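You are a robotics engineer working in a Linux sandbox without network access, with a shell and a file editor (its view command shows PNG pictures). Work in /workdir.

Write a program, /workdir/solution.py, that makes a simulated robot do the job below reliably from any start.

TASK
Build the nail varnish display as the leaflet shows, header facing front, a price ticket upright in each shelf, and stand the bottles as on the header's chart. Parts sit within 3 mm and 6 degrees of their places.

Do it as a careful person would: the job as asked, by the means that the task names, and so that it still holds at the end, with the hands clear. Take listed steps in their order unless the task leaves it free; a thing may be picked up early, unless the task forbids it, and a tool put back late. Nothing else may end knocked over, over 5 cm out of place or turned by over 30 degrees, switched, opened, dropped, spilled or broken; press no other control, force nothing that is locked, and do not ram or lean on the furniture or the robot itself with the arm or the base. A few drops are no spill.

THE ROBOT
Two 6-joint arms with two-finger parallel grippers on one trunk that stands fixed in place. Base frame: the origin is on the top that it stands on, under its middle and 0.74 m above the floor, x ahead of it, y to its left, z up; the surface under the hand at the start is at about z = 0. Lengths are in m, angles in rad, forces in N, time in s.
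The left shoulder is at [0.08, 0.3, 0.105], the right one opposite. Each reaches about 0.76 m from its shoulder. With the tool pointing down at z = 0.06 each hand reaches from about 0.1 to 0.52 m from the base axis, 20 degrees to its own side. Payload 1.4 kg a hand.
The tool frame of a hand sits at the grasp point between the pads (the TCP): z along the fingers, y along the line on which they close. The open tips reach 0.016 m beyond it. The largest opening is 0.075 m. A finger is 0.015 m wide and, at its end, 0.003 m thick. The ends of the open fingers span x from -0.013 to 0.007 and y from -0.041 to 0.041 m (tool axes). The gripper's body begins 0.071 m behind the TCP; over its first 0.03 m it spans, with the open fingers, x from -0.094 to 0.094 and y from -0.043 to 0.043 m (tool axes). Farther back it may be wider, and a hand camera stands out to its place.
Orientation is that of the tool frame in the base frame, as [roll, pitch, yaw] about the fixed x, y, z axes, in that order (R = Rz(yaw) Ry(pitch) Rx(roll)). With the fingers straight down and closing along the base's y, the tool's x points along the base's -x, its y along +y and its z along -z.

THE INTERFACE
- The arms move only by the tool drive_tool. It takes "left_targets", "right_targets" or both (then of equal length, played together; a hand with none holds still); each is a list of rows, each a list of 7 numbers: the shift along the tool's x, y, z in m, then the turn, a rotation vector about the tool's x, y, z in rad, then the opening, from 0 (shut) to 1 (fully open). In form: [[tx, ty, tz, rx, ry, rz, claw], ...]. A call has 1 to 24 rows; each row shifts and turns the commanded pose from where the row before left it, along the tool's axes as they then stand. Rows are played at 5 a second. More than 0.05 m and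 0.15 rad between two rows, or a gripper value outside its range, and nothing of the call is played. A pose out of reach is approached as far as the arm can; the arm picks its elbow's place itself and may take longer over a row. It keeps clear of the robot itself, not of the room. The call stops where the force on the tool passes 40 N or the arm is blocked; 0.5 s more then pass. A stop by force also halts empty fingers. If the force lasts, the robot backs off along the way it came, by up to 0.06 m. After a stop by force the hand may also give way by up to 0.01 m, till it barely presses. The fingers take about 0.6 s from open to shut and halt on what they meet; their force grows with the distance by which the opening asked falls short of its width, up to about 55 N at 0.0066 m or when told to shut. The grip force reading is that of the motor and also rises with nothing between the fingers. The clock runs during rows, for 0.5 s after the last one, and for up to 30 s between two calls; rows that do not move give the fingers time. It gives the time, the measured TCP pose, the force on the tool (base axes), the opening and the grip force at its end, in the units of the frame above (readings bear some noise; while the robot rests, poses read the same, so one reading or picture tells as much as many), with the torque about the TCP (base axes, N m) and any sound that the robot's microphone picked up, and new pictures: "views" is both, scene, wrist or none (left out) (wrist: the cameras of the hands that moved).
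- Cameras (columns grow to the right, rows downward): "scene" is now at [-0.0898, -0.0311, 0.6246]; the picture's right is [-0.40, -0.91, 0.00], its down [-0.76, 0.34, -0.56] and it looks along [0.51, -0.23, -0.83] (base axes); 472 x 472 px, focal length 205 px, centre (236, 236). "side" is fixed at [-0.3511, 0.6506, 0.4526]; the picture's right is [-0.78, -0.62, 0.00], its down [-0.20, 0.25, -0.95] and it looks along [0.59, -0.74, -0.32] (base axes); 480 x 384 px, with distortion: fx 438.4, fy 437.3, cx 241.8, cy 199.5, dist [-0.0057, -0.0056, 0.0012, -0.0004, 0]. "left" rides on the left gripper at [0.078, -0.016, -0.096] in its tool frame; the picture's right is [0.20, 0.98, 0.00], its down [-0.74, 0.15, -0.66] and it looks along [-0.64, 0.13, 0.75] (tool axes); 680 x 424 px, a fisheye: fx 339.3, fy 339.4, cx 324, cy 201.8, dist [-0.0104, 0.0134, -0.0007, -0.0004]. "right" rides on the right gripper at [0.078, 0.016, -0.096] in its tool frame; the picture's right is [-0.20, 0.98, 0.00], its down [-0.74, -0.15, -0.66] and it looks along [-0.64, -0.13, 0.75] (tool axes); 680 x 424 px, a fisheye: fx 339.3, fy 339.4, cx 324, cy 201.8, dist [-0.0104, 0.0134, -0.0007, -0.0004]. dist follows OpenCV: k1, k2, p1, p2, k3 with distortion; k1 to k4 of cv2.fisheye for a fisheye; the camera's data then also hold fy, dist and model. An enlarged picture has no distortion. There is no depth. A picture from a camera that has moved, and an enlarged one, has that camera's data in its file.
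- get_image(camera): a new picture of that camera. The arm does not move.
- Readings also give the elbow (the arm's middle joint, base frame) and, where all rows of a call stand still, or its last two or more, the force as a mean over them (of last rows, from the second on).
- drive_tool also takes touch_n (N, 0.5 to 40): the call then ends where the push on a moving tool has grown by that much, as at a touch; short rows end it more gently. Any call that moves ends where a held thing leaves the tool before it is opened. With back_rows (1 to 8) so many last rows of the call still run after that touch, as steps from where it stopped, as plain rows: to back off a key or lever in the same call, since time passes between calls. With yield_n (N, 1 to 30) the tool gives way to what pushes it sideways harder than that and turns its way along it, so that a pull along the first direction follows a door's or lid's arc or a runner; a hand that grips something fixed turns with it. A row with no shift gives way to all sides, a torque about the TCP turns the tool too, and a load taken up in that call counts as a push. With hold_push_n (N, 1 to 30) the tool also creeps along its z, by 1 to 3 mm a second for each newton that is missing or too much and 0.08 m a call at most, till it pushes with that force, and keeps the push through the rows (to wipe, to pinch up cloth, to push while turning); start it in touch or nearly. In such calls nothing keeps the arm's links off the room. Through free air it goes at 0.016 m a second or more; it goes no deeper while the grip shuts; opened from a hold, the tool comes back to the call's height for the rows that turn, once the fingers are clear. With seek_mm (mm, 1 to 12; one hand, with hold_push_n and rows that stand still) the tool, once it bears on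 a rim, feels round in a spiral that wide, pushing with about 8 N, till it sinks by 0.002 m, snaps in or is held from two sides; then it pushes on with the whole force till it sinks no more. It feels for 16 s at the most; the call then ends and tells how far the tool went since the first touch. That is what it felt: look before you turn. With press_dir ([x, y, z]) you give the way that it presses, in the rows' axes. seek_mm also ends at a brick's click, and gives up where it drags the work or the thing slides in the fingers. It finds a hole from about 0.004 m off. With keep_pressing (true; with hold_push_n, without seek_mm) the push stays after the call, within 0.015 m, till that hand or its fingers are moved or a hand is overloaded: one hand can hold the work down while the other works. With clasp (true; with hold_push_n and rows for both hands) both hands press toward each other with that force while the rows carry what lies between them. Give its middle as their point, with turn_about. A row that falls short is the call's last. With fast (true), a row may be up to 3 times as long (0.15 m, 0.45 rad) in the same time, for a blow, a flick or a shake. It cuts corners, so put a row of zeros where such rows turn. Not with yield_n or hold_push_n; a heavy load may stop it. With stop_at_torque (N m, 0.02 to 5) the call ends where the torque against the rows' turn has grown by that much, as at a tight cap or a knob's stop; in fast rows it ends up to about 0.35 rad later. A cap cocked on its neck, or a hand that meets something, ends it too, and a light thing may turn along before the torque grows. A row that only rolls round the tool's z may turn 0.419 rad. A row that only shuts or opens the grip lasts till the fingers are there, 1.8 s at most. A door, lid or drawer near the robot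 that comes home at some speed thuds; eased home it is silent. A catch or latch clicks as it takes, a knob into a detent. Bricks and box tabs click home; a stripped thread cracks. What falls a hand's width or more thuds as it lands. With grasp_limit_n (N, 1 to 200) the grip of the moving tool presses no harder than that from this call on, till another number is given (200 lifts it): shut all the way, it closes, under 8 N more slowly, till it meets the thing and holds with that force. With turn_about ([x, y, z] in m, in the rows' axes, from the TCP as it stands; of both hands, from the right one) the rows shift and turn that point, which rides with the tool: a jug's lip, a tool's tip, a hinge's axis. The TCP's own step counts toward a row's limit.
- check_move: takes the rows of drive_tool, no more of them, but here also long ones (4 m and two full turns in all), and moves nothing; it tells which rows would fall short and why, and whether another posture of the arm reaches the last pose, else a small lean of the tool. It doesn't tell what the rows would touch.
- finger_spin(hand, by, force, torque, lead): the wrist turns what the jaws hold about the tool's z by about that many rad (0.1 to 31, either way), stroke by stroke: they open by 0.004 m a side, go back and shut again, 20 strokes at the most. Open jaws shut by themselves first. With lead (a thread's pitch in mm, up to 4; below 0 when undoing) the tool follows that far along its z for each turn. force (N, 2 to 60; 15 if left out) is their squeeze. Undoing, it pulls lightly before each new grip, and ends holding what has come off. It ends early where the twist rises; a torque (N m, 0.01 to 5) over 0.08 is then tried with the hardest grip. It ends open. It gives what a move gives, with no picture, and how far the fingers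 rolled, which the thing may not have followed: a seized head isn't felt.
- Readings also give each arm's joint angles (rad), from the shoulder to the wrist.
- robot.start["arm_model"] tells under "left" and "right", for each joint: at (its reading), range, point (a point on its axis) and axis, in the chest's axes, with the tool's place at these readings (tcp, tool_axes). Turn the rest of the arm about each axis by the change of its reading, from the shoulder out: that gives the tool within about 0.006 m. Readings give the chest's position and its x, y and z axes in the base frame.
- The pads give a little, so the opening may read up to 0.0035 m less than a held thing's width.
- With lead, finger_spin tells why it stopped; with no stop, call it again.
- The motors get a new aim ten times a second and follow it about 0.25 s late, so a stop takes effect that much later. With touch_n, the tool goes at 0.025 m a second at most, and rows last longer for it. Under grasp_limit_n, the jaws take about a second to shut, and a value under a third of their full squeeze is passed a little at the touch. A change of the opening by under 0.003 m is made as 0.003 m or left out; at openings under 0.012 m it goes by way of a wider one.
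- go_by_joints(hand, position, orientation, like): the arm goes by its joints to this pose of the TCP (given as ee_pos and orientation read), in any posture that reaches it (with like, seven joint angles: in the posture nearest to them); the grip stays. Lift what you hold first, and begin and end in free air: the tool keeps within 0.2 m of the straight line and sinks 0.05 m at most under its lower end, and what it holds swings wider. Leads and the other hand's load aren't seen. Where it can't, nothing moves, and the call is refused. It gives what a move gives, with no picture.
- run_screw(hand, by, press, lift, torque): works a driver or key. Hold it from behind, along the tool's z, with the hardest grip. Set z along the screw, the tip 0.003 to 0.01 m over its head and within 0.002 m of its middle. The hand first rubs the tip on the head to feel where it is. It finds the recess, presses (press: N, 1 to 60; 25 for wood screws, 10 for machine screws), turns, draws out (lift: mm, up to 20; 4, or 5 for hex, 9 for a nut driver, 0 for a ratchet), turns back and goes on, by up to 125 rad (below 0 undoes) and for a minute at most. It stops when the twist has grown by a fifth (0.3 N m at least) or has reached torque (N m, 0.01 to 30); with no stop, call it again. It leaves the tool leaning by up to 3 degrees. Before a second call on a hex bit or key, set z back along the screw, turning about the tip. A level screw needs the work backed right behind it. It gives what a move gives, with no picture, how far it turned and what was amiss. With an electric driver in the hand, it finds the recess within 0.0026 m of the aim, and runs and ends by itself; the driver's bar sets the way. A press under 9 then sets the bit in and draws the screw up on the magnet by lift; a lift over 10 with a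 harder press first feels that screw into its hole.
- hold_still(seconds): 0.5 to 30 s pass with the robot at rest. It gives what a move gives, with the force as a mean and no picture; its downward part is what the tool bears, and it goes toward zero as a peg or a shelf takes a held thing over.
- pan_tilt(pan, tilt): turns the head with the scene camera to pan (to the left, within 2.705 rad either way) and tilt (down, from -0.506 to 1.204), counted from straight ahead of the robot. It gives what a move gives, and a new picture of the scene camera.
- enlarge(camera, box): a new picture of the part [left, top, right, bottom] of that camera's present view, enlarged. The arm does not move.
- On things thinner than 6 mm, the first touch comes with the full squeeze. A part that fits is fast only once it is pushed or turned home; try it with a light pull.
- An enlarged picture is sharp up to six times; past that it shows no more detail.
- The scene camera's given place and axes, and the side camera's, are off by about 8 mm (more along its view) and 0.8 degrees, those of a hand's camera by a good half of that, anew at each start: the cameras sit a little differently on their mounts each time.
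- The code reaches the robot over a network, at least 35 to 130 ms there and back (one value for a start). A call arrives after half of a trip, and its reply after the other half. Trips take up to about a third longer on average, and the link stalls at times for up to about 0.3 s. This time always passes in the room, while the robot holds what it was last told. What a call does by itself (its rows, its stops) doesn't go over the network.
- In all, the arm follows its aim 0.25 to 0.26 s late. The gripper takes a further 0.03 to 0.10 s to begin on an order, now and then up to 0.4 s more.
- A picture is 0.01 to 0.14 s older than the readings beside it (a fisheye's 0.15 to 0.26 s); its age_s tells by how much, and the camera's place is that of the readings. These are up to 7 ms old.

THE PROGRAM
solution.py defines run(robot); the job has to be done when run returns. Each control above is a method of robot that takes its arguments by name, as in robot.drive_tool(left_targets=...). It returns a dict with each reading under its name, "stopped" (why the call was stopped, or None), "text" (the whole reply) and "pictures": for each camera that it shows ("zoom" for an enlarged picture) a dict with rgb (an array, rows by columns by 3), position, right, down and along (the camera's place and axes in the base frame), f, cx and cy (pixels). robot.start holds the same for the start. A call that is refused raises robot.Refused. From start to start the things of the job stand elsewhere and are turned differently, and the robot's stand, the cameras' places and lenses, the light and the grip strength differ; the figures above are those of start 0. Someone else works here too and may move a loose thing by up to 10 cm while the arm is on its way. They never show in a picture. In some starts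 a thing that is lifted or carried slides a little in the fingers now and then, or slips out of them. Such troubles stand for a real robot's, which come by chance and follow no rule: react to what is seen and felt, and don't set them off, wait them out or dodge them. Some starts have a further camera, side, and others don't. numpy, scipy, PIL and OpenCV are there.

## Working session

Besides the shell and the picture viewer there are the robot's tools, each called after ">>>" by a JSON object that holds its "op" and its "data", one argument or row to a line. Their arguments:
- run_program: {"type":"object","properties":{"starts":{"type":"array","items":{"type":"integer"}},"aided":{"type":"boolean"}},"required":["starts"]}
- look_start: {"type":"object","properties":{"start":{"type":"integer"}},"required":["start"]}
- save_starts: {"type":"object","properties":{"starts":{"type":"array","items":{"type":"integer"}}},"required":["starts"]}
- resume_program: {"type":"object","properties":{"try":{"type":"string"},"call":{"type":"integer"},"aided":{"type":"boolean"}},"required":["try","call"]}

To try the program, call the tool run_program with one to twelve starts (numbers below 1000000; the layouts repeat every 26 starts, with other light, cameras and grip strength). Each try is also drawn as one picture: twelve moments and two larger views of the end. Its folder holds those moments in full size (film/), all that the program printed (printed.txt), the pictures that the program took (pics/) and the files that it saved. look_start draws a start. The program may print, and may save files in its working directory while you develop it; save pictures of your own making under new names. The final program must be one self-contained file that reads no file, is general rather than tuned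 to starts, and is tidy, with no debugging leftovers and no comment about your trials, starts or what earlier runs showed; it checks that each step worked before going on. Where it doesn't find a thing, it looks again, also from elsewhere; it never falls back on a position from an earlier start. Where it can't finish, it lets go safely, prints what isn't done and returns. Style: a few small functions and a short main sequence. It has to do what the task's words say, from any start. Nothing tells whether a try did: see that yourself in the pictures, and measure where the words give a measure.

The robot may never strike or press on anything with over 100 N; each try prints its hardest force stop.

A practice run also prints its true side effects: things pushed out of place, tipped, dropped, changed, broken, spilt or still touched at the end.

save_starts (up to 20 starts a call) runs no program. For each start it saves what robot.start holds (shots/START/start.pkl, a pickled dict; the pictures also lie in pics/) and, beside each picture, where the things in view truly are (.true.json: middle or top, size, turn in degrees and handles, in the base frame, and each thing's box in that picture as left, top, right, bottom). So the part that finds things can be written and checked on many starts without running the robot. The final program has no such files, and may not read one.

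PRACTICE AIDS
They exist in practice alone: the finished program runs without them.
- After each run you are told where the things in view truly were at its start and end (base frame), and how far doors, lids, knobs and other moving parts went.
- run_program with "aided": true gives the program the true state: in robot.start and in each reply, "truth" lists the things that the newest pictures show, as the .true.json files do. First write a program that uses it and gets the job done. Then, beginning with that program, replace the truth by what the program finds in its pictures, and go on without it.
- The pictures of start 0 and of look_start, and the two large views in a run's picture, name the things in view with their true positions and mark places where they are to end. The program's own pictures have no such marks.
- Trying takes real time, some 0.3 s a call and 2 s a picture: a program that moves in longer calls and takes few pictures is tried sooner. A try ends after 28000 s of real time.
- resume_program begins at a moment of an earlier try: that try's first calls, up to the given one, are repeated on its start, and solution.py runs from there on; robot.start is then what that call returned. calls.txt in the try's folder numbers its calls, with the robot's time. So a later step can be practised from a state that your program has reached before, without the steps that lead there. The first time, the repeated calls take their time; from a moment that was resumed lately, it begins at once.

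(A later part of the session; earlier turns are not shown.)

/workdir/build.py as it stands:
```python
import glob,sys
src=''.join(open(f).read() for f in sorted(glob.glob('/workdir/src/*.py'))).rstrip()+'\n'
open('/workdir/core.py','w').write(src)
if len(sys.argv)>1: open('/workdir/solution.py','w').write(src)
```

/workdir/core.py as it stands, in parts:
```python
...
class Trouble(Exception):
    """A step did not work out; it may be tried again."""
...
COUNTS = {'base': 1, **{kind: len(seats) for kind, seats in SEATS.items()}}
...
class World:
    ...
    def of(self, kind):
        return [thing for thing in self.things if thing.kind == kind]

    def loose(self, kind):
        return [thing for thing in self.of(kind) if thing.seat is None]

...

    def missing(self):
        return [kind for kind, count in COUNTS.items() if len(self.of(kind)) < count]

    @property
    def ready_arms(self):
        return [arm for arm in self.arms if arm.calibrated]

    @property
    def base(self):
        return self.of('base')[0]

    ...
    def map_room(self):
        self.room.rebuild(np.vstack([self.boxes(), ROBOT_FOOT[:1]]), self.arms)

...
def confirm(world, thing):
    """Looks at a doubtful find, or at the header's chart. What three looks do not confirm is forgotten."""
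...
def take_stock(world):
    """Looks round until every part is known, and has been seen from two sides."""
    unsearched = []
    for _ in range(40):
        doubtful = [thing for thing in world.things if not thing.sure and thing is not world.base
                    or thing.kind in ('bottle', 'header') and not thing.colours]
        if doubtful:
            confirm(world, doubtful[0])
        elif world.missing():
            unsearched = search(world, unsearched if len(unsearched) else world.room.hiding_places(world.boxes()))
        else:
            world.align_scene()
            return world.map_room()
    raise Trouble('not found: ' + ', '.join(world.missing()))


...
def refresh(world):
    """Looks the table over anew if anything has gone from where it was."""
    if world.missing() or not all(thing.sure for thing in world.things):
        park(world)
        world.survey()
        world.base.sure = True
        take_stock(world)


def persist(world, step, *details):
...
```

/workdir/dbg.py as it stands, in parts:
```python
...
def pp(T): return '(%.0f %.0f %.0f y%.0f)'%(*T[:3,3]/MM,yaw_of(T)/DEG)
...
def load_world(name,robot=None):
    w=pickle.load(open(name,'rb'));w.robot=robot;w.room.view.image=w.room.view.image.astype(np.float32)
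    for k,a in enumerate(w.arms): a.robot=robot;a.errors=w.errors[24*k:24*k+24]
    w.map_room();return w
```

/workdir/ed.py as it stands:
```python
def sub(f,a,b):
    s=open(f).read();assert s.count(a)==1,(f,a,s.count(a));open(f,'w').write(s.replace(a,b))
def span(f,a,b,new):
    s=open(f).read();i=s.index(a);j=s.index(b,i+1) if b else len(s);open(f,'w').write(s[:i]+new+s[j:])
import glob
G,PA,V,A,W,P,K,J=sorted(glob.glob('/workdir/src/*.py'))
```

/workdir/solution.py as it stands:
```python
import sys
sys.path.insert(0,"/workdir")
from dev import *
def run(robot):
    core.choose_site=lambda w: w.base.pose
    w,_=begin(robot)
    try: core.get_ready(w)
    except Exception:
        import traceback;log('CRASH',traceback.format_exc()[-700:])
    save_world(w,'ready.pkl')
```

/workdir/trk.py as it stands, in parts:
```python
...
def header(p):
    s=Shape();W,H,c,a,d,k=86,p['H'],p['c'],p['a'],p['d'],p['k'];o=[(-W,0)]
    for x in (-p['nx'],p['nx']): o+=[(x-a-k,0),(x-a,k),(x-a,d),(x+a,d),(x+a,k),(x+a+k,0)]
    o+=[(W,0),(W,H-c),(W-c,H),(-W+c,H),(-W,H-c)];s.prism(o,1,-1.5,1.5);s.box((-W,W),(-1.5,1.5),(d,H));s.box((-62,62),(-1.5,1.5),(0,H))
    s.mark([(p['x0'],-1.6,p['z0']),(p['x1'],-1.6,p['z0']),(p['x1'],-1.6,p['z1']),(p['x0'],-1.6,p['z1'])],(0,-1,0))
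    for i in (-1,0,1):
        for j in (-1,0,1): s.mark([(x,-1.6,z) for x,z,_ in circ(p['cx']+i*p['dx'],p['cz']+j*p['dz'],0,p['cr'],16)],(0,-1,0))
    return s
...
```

>>> {"op": "run_program", "data": {
  "starts": [157,158,164,165,170,145,146,147],
  "aided": true
}}

```text
start 157: the program ran to its end; ended at 157 s after 90 calls; force stops 0; side effects: none; picture: runs/028_start157/film.png
truly, at the start (base frame, m): black display base middle [0.247, -0.011, 0.013], turned 2.0 degrees; purple stepped side middle [0.414, -0.15, 0.062], turned -91.0 degrees; purple stepped side middle [0.413, -0.206, 0.062], turned -91.0 degrees; white shelf bar middle [0.426, -0.009, 0.008], turned 66.0 degrees; white shelf bar middle [0.329, 0.237, 0.008], turned -84.0 degrees; white shelf bar middle [0.413, 0.242, 0.008], turned -91.0 degrees; pink header card middle [0.524, 0.226, 0.074], turned -91.0 degrees; yellow price ticket middle [0.356, -0.356, 0.023], turned -97.0 degrees; yellow price ticket middle [0.406, -0.362, 0.023], turned -97.0 degrees; yellow price ticket middle [0.455, -0.369, 0.023], turned -97.0 degrees; red nail varnish middle [0.301, -0.264, 0.033], turned 61.0 degrees; pink nail varnish middle [0.155, -0.179, 0.033], turned -95.0 degrees; orange nail varnish middle [0.207, -0.377, 0.033], turned -156.0 degrees; yellow nail varnish middle [0.281, -0.151, 0.033], turned -82.0 degrees; green nail varnish middle [0.198, -0.151, 0.033], turned -101.0 degrees; teal nail varnish middle [0.186, -0.307, 0.033], turned -103.0 degrees
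truly, at the end (base frame, m): black display base middle [0.247, -0.011, 0.013], turned 2.0 degrees; purple stepped side middle [0.414, -0.15, 0.062], turned -91.0 degrees; purple stepped side middle [0.413, -0.206, 0.062], turned -91.0 degrees; white shelf bar middle [0.426, -0.009, 0.008], turned 66.0 degrees; white shelf bar middle [0.329, 0.237, 0.008], turned -84.0 degrees; white shelf bar middle [0.413, 0.242, 0.008], turned -91.0 degrees; pink header card middle [0.524, 0.226, 0.074], turned -91.0 degrees; yellow price ticket middle [0.356, -0.356, 0.023], turned -97.0 degrees; yellow price ticket middle [0.406, -0.362, 0.023], turned -97.0 degrees; yellow price ticket middle [0.455, -0.369, 0.023], turned -97.0 degrees; red nail varnish middle [0.301, -0.264, 0.033], turned 61.0 degrees; pink nail varnish middle [0.155, -0.179, 0.033], turned -95.0 degrees; orange nail varnish middle [0.207, -0.377, 0.033], turned -156.0 degrees; yellow nail varnish middle [0.281, -0.151, 0.033], turned -82.0 degrees; green nail varnish middle [0.198, -0.151, 0.033], turned -101.0 degrees; teal nail varnish middle [0.186, -0.307, 0.033], turned -103.0 degrees

start 158: the program ran to its end; ended at 194 s after 110 calls; force stops 0; side effects: none; picture: runs/028_start158/film.png
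truly, at the start (base frame, m): black display base middle [0.31, -0.213, 0.013], turned 0.0 degrees; purple stepped side middle [0.436, -0.379, 0.062], turned -92.0 degrees; purple stepped side middle [0.435, -0.435, 0.062], turned -92.0 degrees; white shelf bar middle [0.115, -0.061, 0.008], turned 80.0 degrees; white shelf bar middle [0.264, -0.033, 0.008], turned 27.0 degrees; white shelf bar middle [0.524, -0.159, 0.008], turned -32.0 degrees; pink header card middle [0.41, 0.036, 0.074], turned -95.0 degrees; yellow price ticket middle [0.397, -0.504, 0.023], turned -106.0 degrees; yellow price ticket middle [0.446, -0.518, 0.023], turned -106.0 degrees; yellow price ticket middle [0.494, -0.531, 0.023], turned -106.0 degrees; red nail varnish middle [0.344, -0.502, 0.033], turned -112.0 degrees; pink nail varnish middle [0.142, -0.354, 0.033], turned -69.0 degrees; orange nail varnish middle [0.148, -0.587, 0.033], turned -118.0 degrees; yellow nail varnish middle [0.31, -0.347, 0.033], turned 96.0 degrees; green nail varnish middle [0.149, -0.257, 0.033], turned -57.0 degrees; teal nail varnish middle [0.297, -0.547, 0.033], turned -114.0 degrees
truly, at the end (base frame, m): black display base middle [0.31, -0.213, 0.013], turned 0.0 degrees; purple stepped side middle [0.436, -0.379, 0.062], turned -92.0 degrees; purple stepped side middle [0.435, -0.435, 0.062], turned -92.0 degrees; white shelf bar middle [0.115, -0.061, 0.008], turned 80.0 degrees; white shelf bar middle [0.264, -0.033, 0.008], turned 27.0 degrees; white shelf bar middle [0.524, -0.159, 0.008], turned -32.0 degrees; pink header card middle [0.41, 0.036, 0.074], turned -95.0 degrees; yellow price ticket middle [0.397, -0.504, 0.023], turned -106.0 degrees; yellow price ticket middle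 [0.446, -0.518, 0.023], turned -106.0 degrees; yellow price ticket middle [0.494, -0.531, 0.023], turned -106.0 degrees; red nail varnish middle [0.344, -0.502, 0.033], turned -112.0 degrees; pink nail varnish middle [0.142, -0.354, 0.033], turned -69.0 degrees; yellow nail varnish middle [0.31, -0.347, 0.033], turned 96.0 degrees; green nail varnish middle [0.149, -0.257, 0.033], turned -57.0 degrees; teal nail varnish middle [0.297, -0.547, 0.033], turned -114.0 degrees; blue nail varnish middle [0.228, -0.513, 0.033], turned -120.0 degrees

start 164: the program ran to its end; ended at 253 s after 194 calls; force stops 0; side effects: none; picture: runs/028_start164/film.png
truly, at the start (base frame, m): black display base middle [0.33, -0.307, 0.013], turned -83.0 degrees; purple stepped side middle [0.439, -0.472, 0.062], turned -97.0 degrees; purple stepped side middle [0.432, -0.528, 0.062], turned -97.0 degrees; white shelf bar middle [0.126, -0.109, 0.008], turned 35.0 degrees; white shelf bar middle [0.299, -0.049, 0.008], turned -102.0 degrees; white shelf bar middle [0.392, -0.043, 0.008], turned -98.0 degrees; pink header card middle [0.544, -0.166, 0.074], turned -78.0 degrees; yellow price ticket middle [0.382, -0.636, 0.023], turned -87.0 degrees; yellow price ticket middle [0.432, -0.633, 0.023], turned -87.0 degrees; yellow price ticket middle [0.482, -0.63, 0.023], turned -87.0 degrees; red nail varnish middle [0.296, -0.559, 0.033], turned -88.0 degrees; pink nail varnish middle [0.173, -0.564, 0.033], turned -106.0 degrees; orange nail varnish middle [0.278, -0.731, 0.033], turned -75.0 degrees; yellow nail varnish middle [0.311, -0.448, 0.033], turned -110.0 degrees; green nail varnish middle [0.186, -0.382, 0.033], turned -76.0 degrees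; teal nail varnish middle [0.334, -0.61, 0.033], turned -82.0 degrees
truly, at the end (base frame, m): black display base middle [0.33, -0.307, 0.013], turned -83.0 degrees; purple stepped side middle [0.439, -0.472, 0.062], turned -97.0 degrees; purple stepped side middle [0.432, -0.528, 0.062], turned -97.0 degrees; white shelf bar middle [0.126, -0.109, 0.008], turned 35.0 degrees; white shelf bar middle [0.299, -0.049, 0.008], turned -102.0 degrees; white shelf bar middle [0.392, -0.043, 0.008], turned -98.0 degrees; pink header card middle [0.544, -0.166, 0.074], turned -78.0 degrees; yellow price ticket middle [0.382, -0.636, 0.023], turned -87.0 degrees; yellow price ticket middle [0.432, -0.633, 0.023], turned -87.0 degrees; yellow price ticket middle [0.482, -0.63, 0.023], turned -87.0 degrees; red nail varnish middle [0.296, -0.559, 0.033], turned -88.0 degrees; pink nail varnish middle [0.173, -0.564, 0.033], turned -106.0 degrees; orange nail varnish middle [0.278, -0.731, 0.033], turned -75.0 degrees; yellow nail varnish middle [0.311, -0.448, 0.033], turned -110.0 degrees; green nail varnish middle [0.186, -0.382, 0.033], turned -76.0 degrees; teal nail varnish middle [0.334, -0.61, 0.033], turned -82.0 degrees

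start 165: the program ran to its end; ended at 154 s after 90 calls; force stops 0; side effects: none; picture: runs/028_start165/film.png
truly, at the start (base frame, m): black display base middle [0.338, -0.215, 0.013], turned -91.0 degrees; purple stepped side middle [0.417, -0.374, 0.062], turned -77.0 degrees; purple stepped side middle [0.429, -0.429, 0.062], turned -77.0 degrees; white shelf bar middle [0.144, -0.075, 0.008], turned 20.0 degrees; white shelf bar middle [0.204, 0.072, 0.008], turned 180.0 degrees; white shelf bar middle [0.365, 0.03, 0.008], turned -84.0 degrees; pink header card middle [0.482, -0.04, 0.074], turned -109.0 degrees; yellow price ticket middle [0.377, -0.555, 0.023], turned -102.0 degrees; yellow price ticket middle [0.426, -0.565, 0.023], turned -102.0 degrees; yellow price ticket middle [0.475, -0.576, 0.023], turned -102.0 degrees; red nail varnish middle [0.312, -0.47, 0.033], turned -93.0 degrees; pink nail varnish middle [0.188, -0.493, 0.033], turned -60.0 degrees; orange nail varnish middle [0.277, -0.619, 0.033], turned -119.0 degrees; yellow nail varnish middle [0.293, -0.349, 0.033], turned -106.0 degrees; green nail varnish middle [0.184, -0.275, 0.033], turned -48.0 degrees; teal nail varnish middle [0.314, -0.572, 0.033], turned -80.0 degrees
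truly, at the end (base frame, m): black display base middle [0.338, -0.215, 0.013], turned -91.0 degrees; purple stepped side middle [0.417, -0.374, 0.062], turned -77.0 degrees; purple stepped side middle [0.429, -0.429, 0.062], turned -77.0 degrees; white shelf bar middle [0.144, -0.075, 0.008], turned 20.0 degrees; white shelf bar middle [0.204, 0.072, 0.008], turned 180.0 degrees; white shelf bar middle [0.365, 0.03, 0.008], turned -84.0 degrees; pink header card middle [0.482, -0.04, 0.074], turned -109.0 degrees; yellow price ticket middle [0.377, -0.555, 0.023], turned -102.0 degrees; yellow price ticket middle [0.426, -0.565, 0.023], turned -102.0 degrees; yellow price ticket middle [0.475, -0.576, 0.023], turned -102.0 degrees; red nail varnish middle [0.312, -0.47, 0.033], turned -93.0 degrees; pink nail varnish middle [0.188, -0.493, 0.033], turned -60.0 degrees; orange nail varnish middle [0.277, -0.619, 0.033], turned -119.0 degrees; yellow nail varnish middle [0.293, -0.349, 0.033], turned -106.0 degrees; green nail varnish middle [0.184, -0.275, 0.033], turned -48.0 degrees; teal nail varnish middle [0.314, -0.572, 0.033], turned -80.0 degrees

start 170: the program ran to its end; ended at 252 s after 133 calls; force stops 0; side effects: none; picture: runs/028_start170/film.png
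truly, at the start (base frame, m): black display base middle [0.375, -0.329, 0.013], turned -178.0 degrees; purple stepped side middle [0.418, -0.464, 0.062], turned -87.0 degrees; purple stepped side middle [0.421, -0.52, 0.062], turned -87.0 degrees; white shelf bar middle [0.193, -0.16, 0.008], turned -153.0 degrees; white shelf bar middle [0.339, -0.093, 0.008], turned -92.0 degrees; white shelf bar middle [0.408, 0.024, 0.008], turned 86.0 degrees; pink header card middle [0.545, -0.165, 0.074], turned -56.0 degrees; yellow price ticket middle [0.398, -0.61, 0.023], turned -116.0 degrees; yellow price ticket middle [0.443, -0.632, 0.023], turned -116.0 degrees; yellow price ticket middle [0.488, -0.654, 0.023], turned -116.0 degrees; red nail varnish middle [0.304, -0.57, 0.033], turned -170.0 degrees; pink nail varnish middle [0.113, -0.498, 0.033], turned -96.0 degrees; orange nail varnish middle [0.125, -0.668, 0.033], turned 103.0 degrees; yellow nail varnish middle [0.184, -0.364, 0.033], turned -96.0 degrees; green nail varnish middle [0.258, -0.449, 0.033], turned -95.0 degrees; teal nail varnish middle [0.262, -0.557, 0.033], turned -85.0 degrees
truly, at the end (base frame, m): black display base middle [0.375, -0.329, 0.013], turned -178.0 degrees; purple stepped side middle [0.418, -0.464, 0.062], turned -87.0 degrees; purple stepped side middle [0.421, -0.52, 0.062], turned -87.0 degrees; white shelf bar middle [0.193, -0.16, 0.008], turned -153.0 degrees; white shelf bar middle [0.339, -0.093, 0.008], turned -92.0 degrees; white shelf bar middle [0.408, 0.024, 0.008], turned 86.0 degrees; pink header card middle [0.545, -0.165, 0.074], turned -56.0 degrees; yellow price ticket middle [0.398, -0.61, 0.023], turned -116.0 degrees; yellow price ticket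 middle [0.443, -0.632, 0.023], turned -116.0 degrees; yellow price ticket middle [0.488, -0.654, 0.023], turned -116.0 degrees; red nail varnish middle [0.304, -0.57, 0.033], turned -170.0 degrees; pink nail varnish middle [0.113, -0.498, 0.033], turned -96.0 degrees; orange nail varnish middle [0.125, -0.668, 0.033], turned 103.0 degrees; yellow nail varnish middle [0.184, -0.364, 0.033], turned -96.0 degrees; green nail varnish middle [0.258, -0.449, 0.033], turned -95.0 degrees; teal nail varnish middle [0.262, -0.557, 0.033], turned -85.0 degrees

start 145: the program ran to its end; ended at 308 s after 138 calls; force stops 0; side effects: none; picture: runs/028_start145/film.png
truly, at the start (base frame, m): black display base middle [0.342, -0.104, 0.013], turned -81.0 degrees; purple stepped side middle [0.423, -0.283, 0.062], turned -95.0 degrees; purple stepped side middle [0.418, -0.339, 0.062], turned -95.0 degrees; white shelf bar middle [0.15, 0.14, 0.008], turned -130.0 degrees; white shelf bar middle [0.159, -0.138, 0.008], turned 63.0 degrees; white shelf bar middle [0.617, 0.089, 0.008], turned 106.0 degrees; pink header card middle [0.496, 0.129, 0.074], turned -76.0 degrees; yellow price ticket middle [0.354, -0.407, 0.023], turned -107.0 degrees; yellow price ticket middle [0.402, -0.422, 0.023], turned -107.0 degrees; yellow price ticket middle [0.449, -0.436, 0.023], turned -107.0 degrees; red nail varnish middle [0.19, -0.312, 0.033], turned -115.0 degrees; pink nail varnish middle [0.213, -0.361, 0.033], turned -76.0 degrees; yellow nail varnish middle [0.296, -0.244, 0.033], turned -78.0 degrees; green nail varnish middle [0.247, -0.27, 0.033], turned -94.0 degrees; teal nail varnish middle [0.292, -0.38, 0.033], turned -94.0 degrees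; blue nail varnish middle [0.323, -0.496, 0.033], turned 145.0 degrees
truly, at the end (base frame, m): black display base middle [0.342, -0.104, 0.013], turned -81.0 degrees; purple stepped side middle [0.423, -0.283, 0.062], turned -95.0 degrees; purple stepped side middle [0.418, -0.339, 0.062], turned -95.0 degrees; white shelf bar middle [0.15, 0.14, 0.008], turned -130.0 degrees; white shelf bar middle [0.159, -0.138, 0.008], turned 63.0 degrees; white shelf bar middle [0.617, 0.089, 0.008], turned 106.0 degrees; pink header card middle [0.496, 0.129, 0.074], turned -76.0 degrees; yellow price ticket middle [0.354, -0.407, 0.023], turned -107.0 degrees; yellow price ticket middle [0.402, -0.422, 0.023], turned -107.0 degrees; yellow price ticket middle [0.449, -0.436, 0.023], turned -107.0 degrees; red nail varnish middle [0.19, -0.312, 0.033], turned -115.0 degrees; pink nail varnish middle [0.213, -0.361, 0.033], turned -76.0 degrees; orange nail varnish middle [0.159, -0.419, 0.033], turned -108.0 degrees; yellow nail varnish middle [0.296, -0.244, 0.033], turned -78.0 degrees; green nail varnish middle [0.247, -0.27, 0.033], turned -94.0 degrees; teal nail varnish middle [0.292, -0.38, 0.033], turned -94.0 degrees

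start 146: the program ran to its end; ended at 161 s after 96 calls; force stops 0; side effects: none; picture: runs/028_start146/film.png
truly, at the start (base frame, m): black display base middle [0.363, -0.202, 0.013], turned -90.0 degrees; purple stepped side middle [0.423, -0.348, 0.062], turned -87.0 degrees; purple stepped side middle [0.426, -0.404, 0.062], turned -87.0 degrees; white shelf bar middle [0.141, -0.107, 0.008], turned 20.0 degrees; white shelf bar middle [0.33, 0.045, 0.008], turned -83.0 degrees; white shelf bar middle [0.591, -0.16, 0.008], turned 135.0 degrees; pink header card middle [0.436, 0.001, 0.074], turned -64.0 degrees; yellow price ticket middle [0.371, -0.486, 0.023], turned -99.0 degrees; yellow price ticket middle [0.421, -0.494, 0.023], turned -99.0 degrees; yellow price ticket middle [0.47, -0.502, 0.023], turned -99.0 degrees; red nail varnish middle [0.287, -0.464, 0.033], turned -95.0 degrees; pink nail varnish middle [0.176, -0.406, 0.033], turned -95.0 degrees; orange nail varnish middle [0.356, -0.614, 0.033], turned -72.0 degrees; yellow nail varnish middle [0.202, -0.264, 0.033], turned 65.0 degrees; green nail varnish middle [0.159, -0.339, 0.033], turned -81.0 degrees; teal nail varnish middle [0.222, -0.475, 0.033], turned -89.0 degrees
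truly, at the end (base frame, m): black display base middle [0.363, -0.202, 0.013], turned -90.0 degrees; purple stepped side middle [0.423, -0.348, 0.062], turned -87.0 degrees; purple stepped side middle [0.426, -0.404, 0.062], turned -87.0 degrees; white shelf bar middle [0.141, -0.107, 0.008], turned 20.0 degrees; white shelf bar middle [0.33, 0.045, 0.008], turned -83.0 degrees; white shelf bar middle [0.591, -0.16, 0.008], turned 135.0 degrees; pink header card middle [0.436, 0.001, 0.074], turned -64.0 degrees; yellow price ticket middle [0.371, -0.486, 0.023], turned -99.0 degrees; yellow price ticket middle [0.421, -0.494, 0.023], turned -99.0 degrees; yellow price ticket middle [0.47, -0.502, 0.023], turned -99.0 degrees; red nail varnish middle [0.287, -0.464, 0.033], turned -95.0 degrees; pink nail varnish middle [0.176, -0.406, 0.033], turned -95.0 degrees; orange nail varnish middle [0.356, -0.614, 0.033], turned -72.0 degrees; yellow nail varnish middle [0.202, -0.264, 0.033], turned 65.0 degrees; green nail varnish middle [0.159, -0.339, 0.033], turned -81.0 degrees; teal nail varnish middle [0.222, -0.475, 0.033], turned -89.0 degrees

start 147: the program ran to its end; ended at 241 s after 114 calls; force stops 0; side effects: none; picture: runs/028_start147/film.png
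truly, at the start (base frame, m): black display base middle [0.215, 0.123, 0.013], turned 6.0 degrees; purple stepped side middle [0.432, -0.02, 0.062], turned -107.0 degrees; purple stepped side middle [0.416, -0.073, 0.062], turned -107.0 degrees; white shelf bar middle [0.195, 0.341, 0.008], turned -108.0 degrees; white shelf bar middle [0.599, 0.287, 0.008], turned -76.0 degrees; white shelf bar middle [0.364, 0.369, 0.008], turned 94.0 degrees; pink header card middle [0.443, 0.192, 0.074], turned -112.0 degrees; yellow price ticket middle [0.355, -0.274, 0.023], turned -64.0 degrees; yellow price ticket middle [0.4, -0.252, 0.023], turned -64.0 degrees; yellow price ticket middle [0.445, -0.23, 0.023], turned -64.0 degrees; red nail varnish middle [0.347, -0.165, 0.033], turned -81.0 degrees; pink nail varnish middle [0.247, -0.159, 0.033], turned -80.0 degrees; orange nail varnish middle [0.167, -0.186, 0.033], turned -59.0 degrees; yellow nail varnish middle [0.311, -0.003, 0.033], turned -99.0 degrees; green nail varnish middle [0.169, -0.015, 0.033], turned 47.0 degrees; teal nail varnish middle [0.296, -0.183, 0.033], turned -115.0 degrees
truly, at the end (base frame, m): black display base middle [0.215, 0.123, 0.013], turned 6.0 degrees; purple stepped side middle [0.432, -0.02, 0.062], turned -107.0 degrees; purple stepped side middle [0.416, -0.073, 0.062], turned -107.0 degrees; white shelf bar middle [0.195, 0.341, 0.008], turned -108.0 degrees; white shelf bar middle [0.599, 0.287, 0.008], turned -76.0 degrees; white shelf bar middle [0.364, 0.369, 0.008], turned 94.0 degrees; pink header card middle [0.443, 0.192, 0.074], turned -112.0 degrees; yellow price ticket middle [0.355, -0.274, 0.023], turned -64.0 degrees; yellow price ticket middle [0.4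, -0.252, 0.023], turned -64.0 degrees; yellow price ticket middle [0.445, -0.23, 0.023], turned -64.0 degrees; red nail varnish middle [0.347, -0.165, 0.033], turned -81.0 degrees; pink nail varnish middle [0.247, -0.159, 0.033], turned -80.0 degrees; orange nail varnish middle [0.167, -0.186, 0.033], turned -59.0 degrees; yellow nail varnish middle [0.311, -0.003, 0.033], turned -99.0 degrees; green nail varnish middle [0.169, -0.015, 0.033], turned 47.0 degrees; teal nail varnish middle [0.296, -0.183, 0.033], turned -115.0 degrees
```

```bash
cd /workdir; python3 sumr.py 028; for d in runs/028_*; do echo $d; grep -E "survey missing| err |scene error" $d/log.txt | cut -c1-230; done
```

```text
== 157 (L1) real 202 sim 157 
== 158 (L2) real 231 sim 194 
== 164 (L8) real 328 sim 253 
     c194 T take_stock not found:
     c194 CRASH Traceback (most recent call last):
== 165 (L9) real 184 sim 154 
== 170 (L14) real 283 sim 251 
== 145 (L15) real 377 sim 308 
== 146 (L16) real 198 sim 161 
== 147 (L17) real 308 sim 241 
runs/028_start145
  71   13 c18 survey missing ['shelf']
 377  308 c138 err ba(2,-10) si(-0,-10) si(-2,-12) sh(5,-8) sh(1,-7) sh(4,-15) he(4,-10) ti(-3,-13) ti(-3,-13) ti(-2,-14) bo(0,-9) bo(-3,-10) bo(1,-10) bo(-0,-8) bo(-4,-11) bo(-5,-12)
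 377  308 c138 scene error -1.7 -1.1 3.9 -0.2 -0.1 0.3
runs/028_start146
  75   17 c18 survey missing []
 198  161 c96 err ba(4,-8) si(3,-11) si(2,-12) sh(3,-7) sh(5,-7) sh(3,-8) he(5,-8) ti(3,-11) ti(2,-12) ti(5,-12) bo(-0,-10) bo(1,-6) bo(-1,-10) bo(3,-7) bo(2,-5) bo(0,-7)
 198  161 c96 scene error -4.4 -1.1 10.1 0.1 0.1 0.6
runs/028_start147
  67   13 c18 survey missing ['side', 'shelf']
 308  241 c114 err ba(-4,7) si(-3,11) si(-3,10) sh(-5,8) sh(-7,11) sh(-7,8) he(-8,10) ti(-4,7) ti(-4,7) ti(-1,9) bo(-6,6) bo(-4,8) bo(-3,9) bo(-4,8) bo(-4,8) bo(-5,8)
 308  241 c114 scene error -1.6 -2.7 18.4 0.3 -0.1 0.3
runs/028_start157
  67   13 c17 survey missing ['side']
 202  157 c90 err ba(-5,-8) si(-6,-8) si(-6,-8) sh(-5,-10) sh(-8,-14) sh(-6,-9) he(-20,-19) ti(-5,-13) ti(-10,-13) ti(-12,-12) bo(-6,-8) bo(-7,-6) bo(-10,-11) bo(-5,-9) bo(-6,-7) bo(-9,-10)
 202  157 c90 scene error -16.9 9.1 -18.2 0.1 1.2 0.3
runs/028_start158
  69   17 c20 survey missing ['bottle']
 231  194 c110 err ba(-9,8) si(-4,7) si(-5,6) sh(-10,4) sh(-11,7) sh(-9,11) he(-14,10) ti(-2,5) ti(-3,6) ti(-2,6) bo(-4,4) bo(-7,7) bo(-7,-1) bo(-6,7) bo(-8,7) bo(-3,3)
 231  194 c110 scene error -8.5 6.0 2.7 0.4 0.5 0.2
runs/028_start164
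  76   17 c18 survey missing []
runs/028_start165
  70   17 c19 survey missing []
 184  154 c90 err ba(8,3) si(8,1) si(9,2) sh(9,3) sh(10,3) sh(9,3) he(6,3) ti(4,-1) ti(4,5) ti(3,13) bo(8,10) bo(4,-0) bo(4,-1) bo(8,5) bo(9,4) bo(4,-1)
 184  154 c90 scene error -10.8 -1.3 -7.2 -0.3 0.7 0.3
runs/028_start170
  68   17 c19 survey missing ['side', 'bottle']
 283  251 c133 err ba(15,-8) si(15,-10) si(15,-10) sh(13,-10) sh(11,-9) sh(11,-8) he(11,-7) ti(17,-10) ti(17,-10) ti(17,-11) bo(16,-9) bo(14,-8) bo(14,-12) bo(19,-8) bo(15,-8) bo(15,-10)
 283  251 c133 scene error 7.6 -9.7 13.7 -0.0 -0.5 0.3
```

```bash
cd /workdir; cut -c1-170 runs/028_start164/log.txt | sed -n '1,60p' | tail -45; cat m2.py
```

```text
 165  124 c71 look 016 left ba:0.77/0.73 
 171  128 c74 look 017 left ba:0.67/0.82 
 177  132 c77 look 018 left ba:0.72/0.75 bo:0.44/1.00 bo:0.44/1.00 
 183  135 c80 look 019 left ba:0.64/0.50 he:0.37/0.91 ti:0.39/0.65 
 187  139 c83 look 020 left ba:0.65/0.41 ti:0.36/0.76 bo:0.43/1.00 bo:0.44/1.00 
 192  141 c86 look 021 left ba:0.68/0.31 ti:0.37/0.57 
 197  144 c89 look 022 left ba:0.68/0.84 he:0.23/0.85 
 201  147 c92 look 023 left ba:0.69/0.48 ti:0.19/0.71 
 205  151 c95 look 024 left ba:0.69/0.88 bo:0.40/0.47 bo:0.45/1.00 
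 210  154 c98 look 025 left ba:0.70/0.36 ti:0.43/0.81 ti:0.23/0.47 
 214  157 c101 look 026 left ba:0.65/0.43 ti:0.35/0.75 ti:0.44/0.33 bo:0.41/0.50 bo:0.45/1.00 
 217  160 c104 look 027 left ba:0.67/0.58 he:0.40/0.91 bo:0.45/0.78 bo:0.41/0.48 bo:0.45/1.00 
 221  163 c107 look 028 left ba:0.70/0.95 bo:0.44/0.48 bo:0.44/1.00 
 225  166 c110 look 029 left ba:0.61/0.43 ti:0.42/0.69 bo:0.43/1.00 bo:0.43/0.54 bo:0.44/1.00 
 230  169 c113 look 030 left ba:0.64/0.67 he:0.33/0.83 bo:0.36/0.46 bo:0.44/1.00 
 236  172 c116 look 031 left ba:0.66/0.88 ti:0.41/0.66 bo:0.41/0.54 
 240  176 c119 look 032 left ba:0.70/0.56 ti:0.33/0.79 
 243  179 c122 look 033 left ba:0.69/0.33 ti:0.35/0.70 ti:0.40/0.66 
 247  182 c125 look 034 left ba:0.65/0.93 bo:0.44/0.83 bo:0.45/1.00 bo:0.38/0.52 bo:0.45/0.94 
 250  185 c128 look 035 left ba:0.66/0.47 he:0.37/0.91 bo:0.40/0.50 bo:0.44/1.00 
 255  188 c131 look 036 left ba:0.63/0.75 bo:0.45/1.00 bo:0.45/1.00 
 258  191 c134 look 037 left ba:0.63/0.75 ti:0.38/0.75 ti:0.28/0.59 bo:0.43/1.00 bo:0.42/1.00 
 262  194 c137 look 038 left ba:0.65/0.52 ti:0.41/0.60 
 265  197 c140 look 039 left ba:0.68/0.95 bo:0.44/1.00 bo:0.40/0.52 bo:0.43/1.00 bo:0.44/1.00 
 269  201 c143 look 040 left ba:0.65/0.45 bo:0.40/0.47 
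 273  204 c146 look 041 left ba:0.69/0.65 bo:0.43/0.58 
 276  207 c149 look 042 left ba:0.67/0.39 ti:0.26/0.50 bo:0.44/0.53 bo:0.45/0.95 
 280  210 c152 look 043 left ba:0.69/0.68 
 284  213 c155 look 044 left ba:0.57/0.26 bo:0.44/0.95 
 287  216 c158 look 045 left ba:0.64/1.00 bo:0.37/0.49 bo:0.43/0.93 
 292  220 c161 look 046 left ba:0.69/1.00 
 295  223 c164 look 047 left ba:0.70/0.66 
 299  226 c167 look 048 left ba:0.59/0.58 bo:0.44/1.00 bo:0.41/0.45 bo:0.43/1.00 bo:0.44/1.00 
 302  229 c170 look 049 left ba:0.70/0.92 bo:0.43/0.52 
 305  232 c173 look 050 left ba:0.68/0.57 
 308  235 c176 look 051 left ba:0.66/0.35 ti:0.41/0.80 bo:0.43/0.50 
 312  238 c179 look 052 left ba:0.65/0.74 he:0.29/0.95 bo:0.40/0.46 
 315  241 c182 look 053 left ba:0.67/0.75 bo:0.42/0.53 bo:0.44/1.00 bo:0.42/1.00 
 319  244 c185 look 054 left ba:0.66/0.85 he:0.26/1.00 bo:0.38/0.45 
 322  247 c188 look 055 left ba:0.71/0.62 bo:0.44/0.32 
 325  250 c191 look 056 left ba:0.58/0.30 ti:0.38/0.76 bo:0.45/0.62 
 328  253 c194 look 057 left ba:0.62/0.32 he:0.39/0.90 ti:0.38/0.63 
 328  253 c194 TROUBLE in take_stock not found: 
 328  253 c194 CRASH Traceback (most recent call last):
  File "solution.py", line 7, in run
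"""m2.py run start name name ... -> pics/a.png"""
import sys,glob,cv2,numpy as np
from dbg import stack
ims=[]
for a in sys.argv[2:]:
    s,n=a.split(':');f=glob.glob('runs/%s_start%s*/looks/%s*.jpg'%(sys.argv[1],s,n))[0];im=cv2.imread(f)
    if im.shape[1]>1000: im=im[150:850,150:1500];im=cv2.resize(im,None,fx=1000/1350,fy=1000/1350,interpolation=cv2.INTER_AREA)[:500];parts=[im[:,:500].copy(),im[:,500:].copy()]
    else: parts=[cv2.resize(im,(500,500),interpolation=cv2.INTER_AREA)]
    cv2.putText(parts[0],a,(5,20),0,.6,(0,255,255),2);ims+=parts
cv2.imwrite('pics/a.png',stack(ims,2 if len(ims)<5 else 3 if len(ims) in(5,6) and not any('s' in a for a in sys.argv[2:]) else 4))
```

```bash
cd /workdir; python3 - <<'E'
from dbg import *
w=load_world('runs/028_start164/ready.pkl')
for t in w.things: print(t.kind,pp(t.pose),t.sure,t.inspections,len(t.colours))
E
python3 m2.py 028 164:001 164:040 164:047 164:057
```

```text
base (337 -297 0 y-83) True 0 0
header (547 -153 7 y102) True 0 0
side (447 -461 5 y-96) True 0 0
side (443 -517 4 y-96) True 0 0
ticket (496 -622 4 y92) False 0 0
ticket (393 -630 6 y-87) False 0 0
ticket (446 -629 6 y92) False 0 0
bottle (161 -500 0 y-151) True 0 10
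bottle (221 -439 -0 y-142) True 0 24
bottle (345 -606 0 y-142) False 0 1
bottle (305 -546 -1 y-142) True 0 5
bottle (318 -437 -0 y-134) True 0 31
bottle (322 -499 1 y-138) True 0 32
bottle (286 -722 -2 y-151) True 0 35
bottle (193 -372 -1 y-139) True 0 15
bottle (180 -560 0 y-152) False 0 1
shelf (308 -35 0 y-102) False 0 0
shelf (396 -33 -1 y-98) True 0 0
shelf (134 -100 -1 y36) True 0 0
```

View /workdir/pics/a.png

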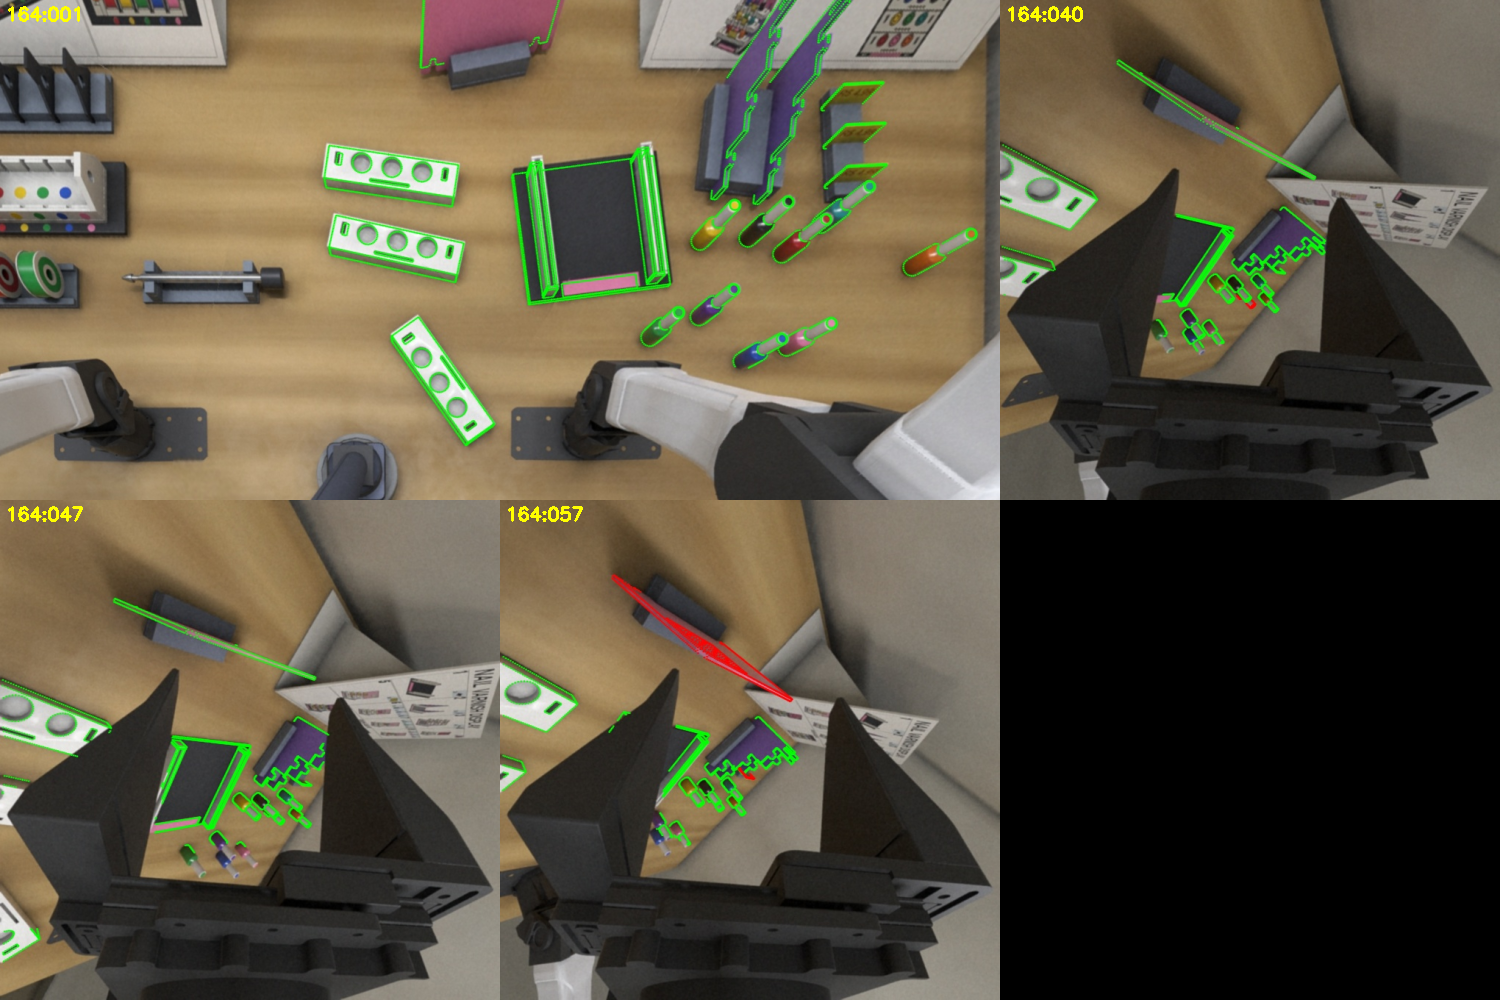

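```bash
cd /workdir; python3 - <<'E'
from ed import *
sub(W,"""    def missing(self):
        return [kind for kind, count in COUNTS.items() if len(self.of(kind)) < count]
""","""    def missing(self):
        return [kind for kind, count in COUNTS.items() if len(self.of(kind)) < count]

    def doubtful(self):
        \"\"\"The things that need another look: unconfirmed finds, and those whose colours are wanted.\"\"\"
        coloured = self.loose('bottle') + [header for header in self.of('header') if header.seat is not None]
        return [thing for thing in self.things if not thing.sure or thing in coloured and not thing.colours]
""")
sub(J,"""        doubtful = [thing for thing in world.things if not thing.sure and thing is not world.base
                    or thing.kind in ('bottle', 'header') and not thing.colours]
        if doubtful:
            confirm(world, doubtful[0])
""","""        if world.doubtful():
            confirm(world, world.doubtful()[0])
""")
sub(J,"""    raise Trouble('not found: ' + ', '.join(world.missing()))""","""    raise Trouble('not found: ' + ', '.join(world.missing() + [thing.kind for thing in world.doubtful()]))""")
sub(J,"""        world.base.sure = True
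        take_stock(world)
""","""        world.base.sure = True
    if world.missing() or world.doubtful():
        take_stock(world)
""")
sub(J,"""        world.map_room()
    take_stock(world)
    world.site""","""        world.map_room()
    take_stock(world)
    world.site""")
E
python3 build.py; sed -n '/^def confirm/,/^def park/p' core.py
```

```text
def confirm(world, thing):
    """Looks at a doubtful find, or at the header's chart. What three looks do not confirm is forgotten."""
    if thing.sure and thing.kind == 'header':
        inspect(world, apply(thing.pose, CHART - Y * 2 * MM))
    else:
        inspect(world, apply(thing.pose, SHAPES[thing.kind].balls[:, :3]), thing)
    thing.inspections = 0 if thing.sure else thing.inspections + 1
    if thing.inspections > 2:
        world.remove(thing)


def take_stock(world):
    """Looks round until every part is known, and has been seen from two sides."""
    unsearched = []
    for _ in range(40):
        if world.doubtful():
            confirm(world, world.doubtful()[0])
        elif world.missing():
            unsearched = search(world, unsearched if len(unsearched) else world.room.hiding_places(world.boxes()))
        else:
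            world.align_scene()
            return world.map_room()
    raise Trouble('not found: ' + ', '.join(world.missing() + [thing.kind for thing in world.doubtful()]))


def park(world):
```

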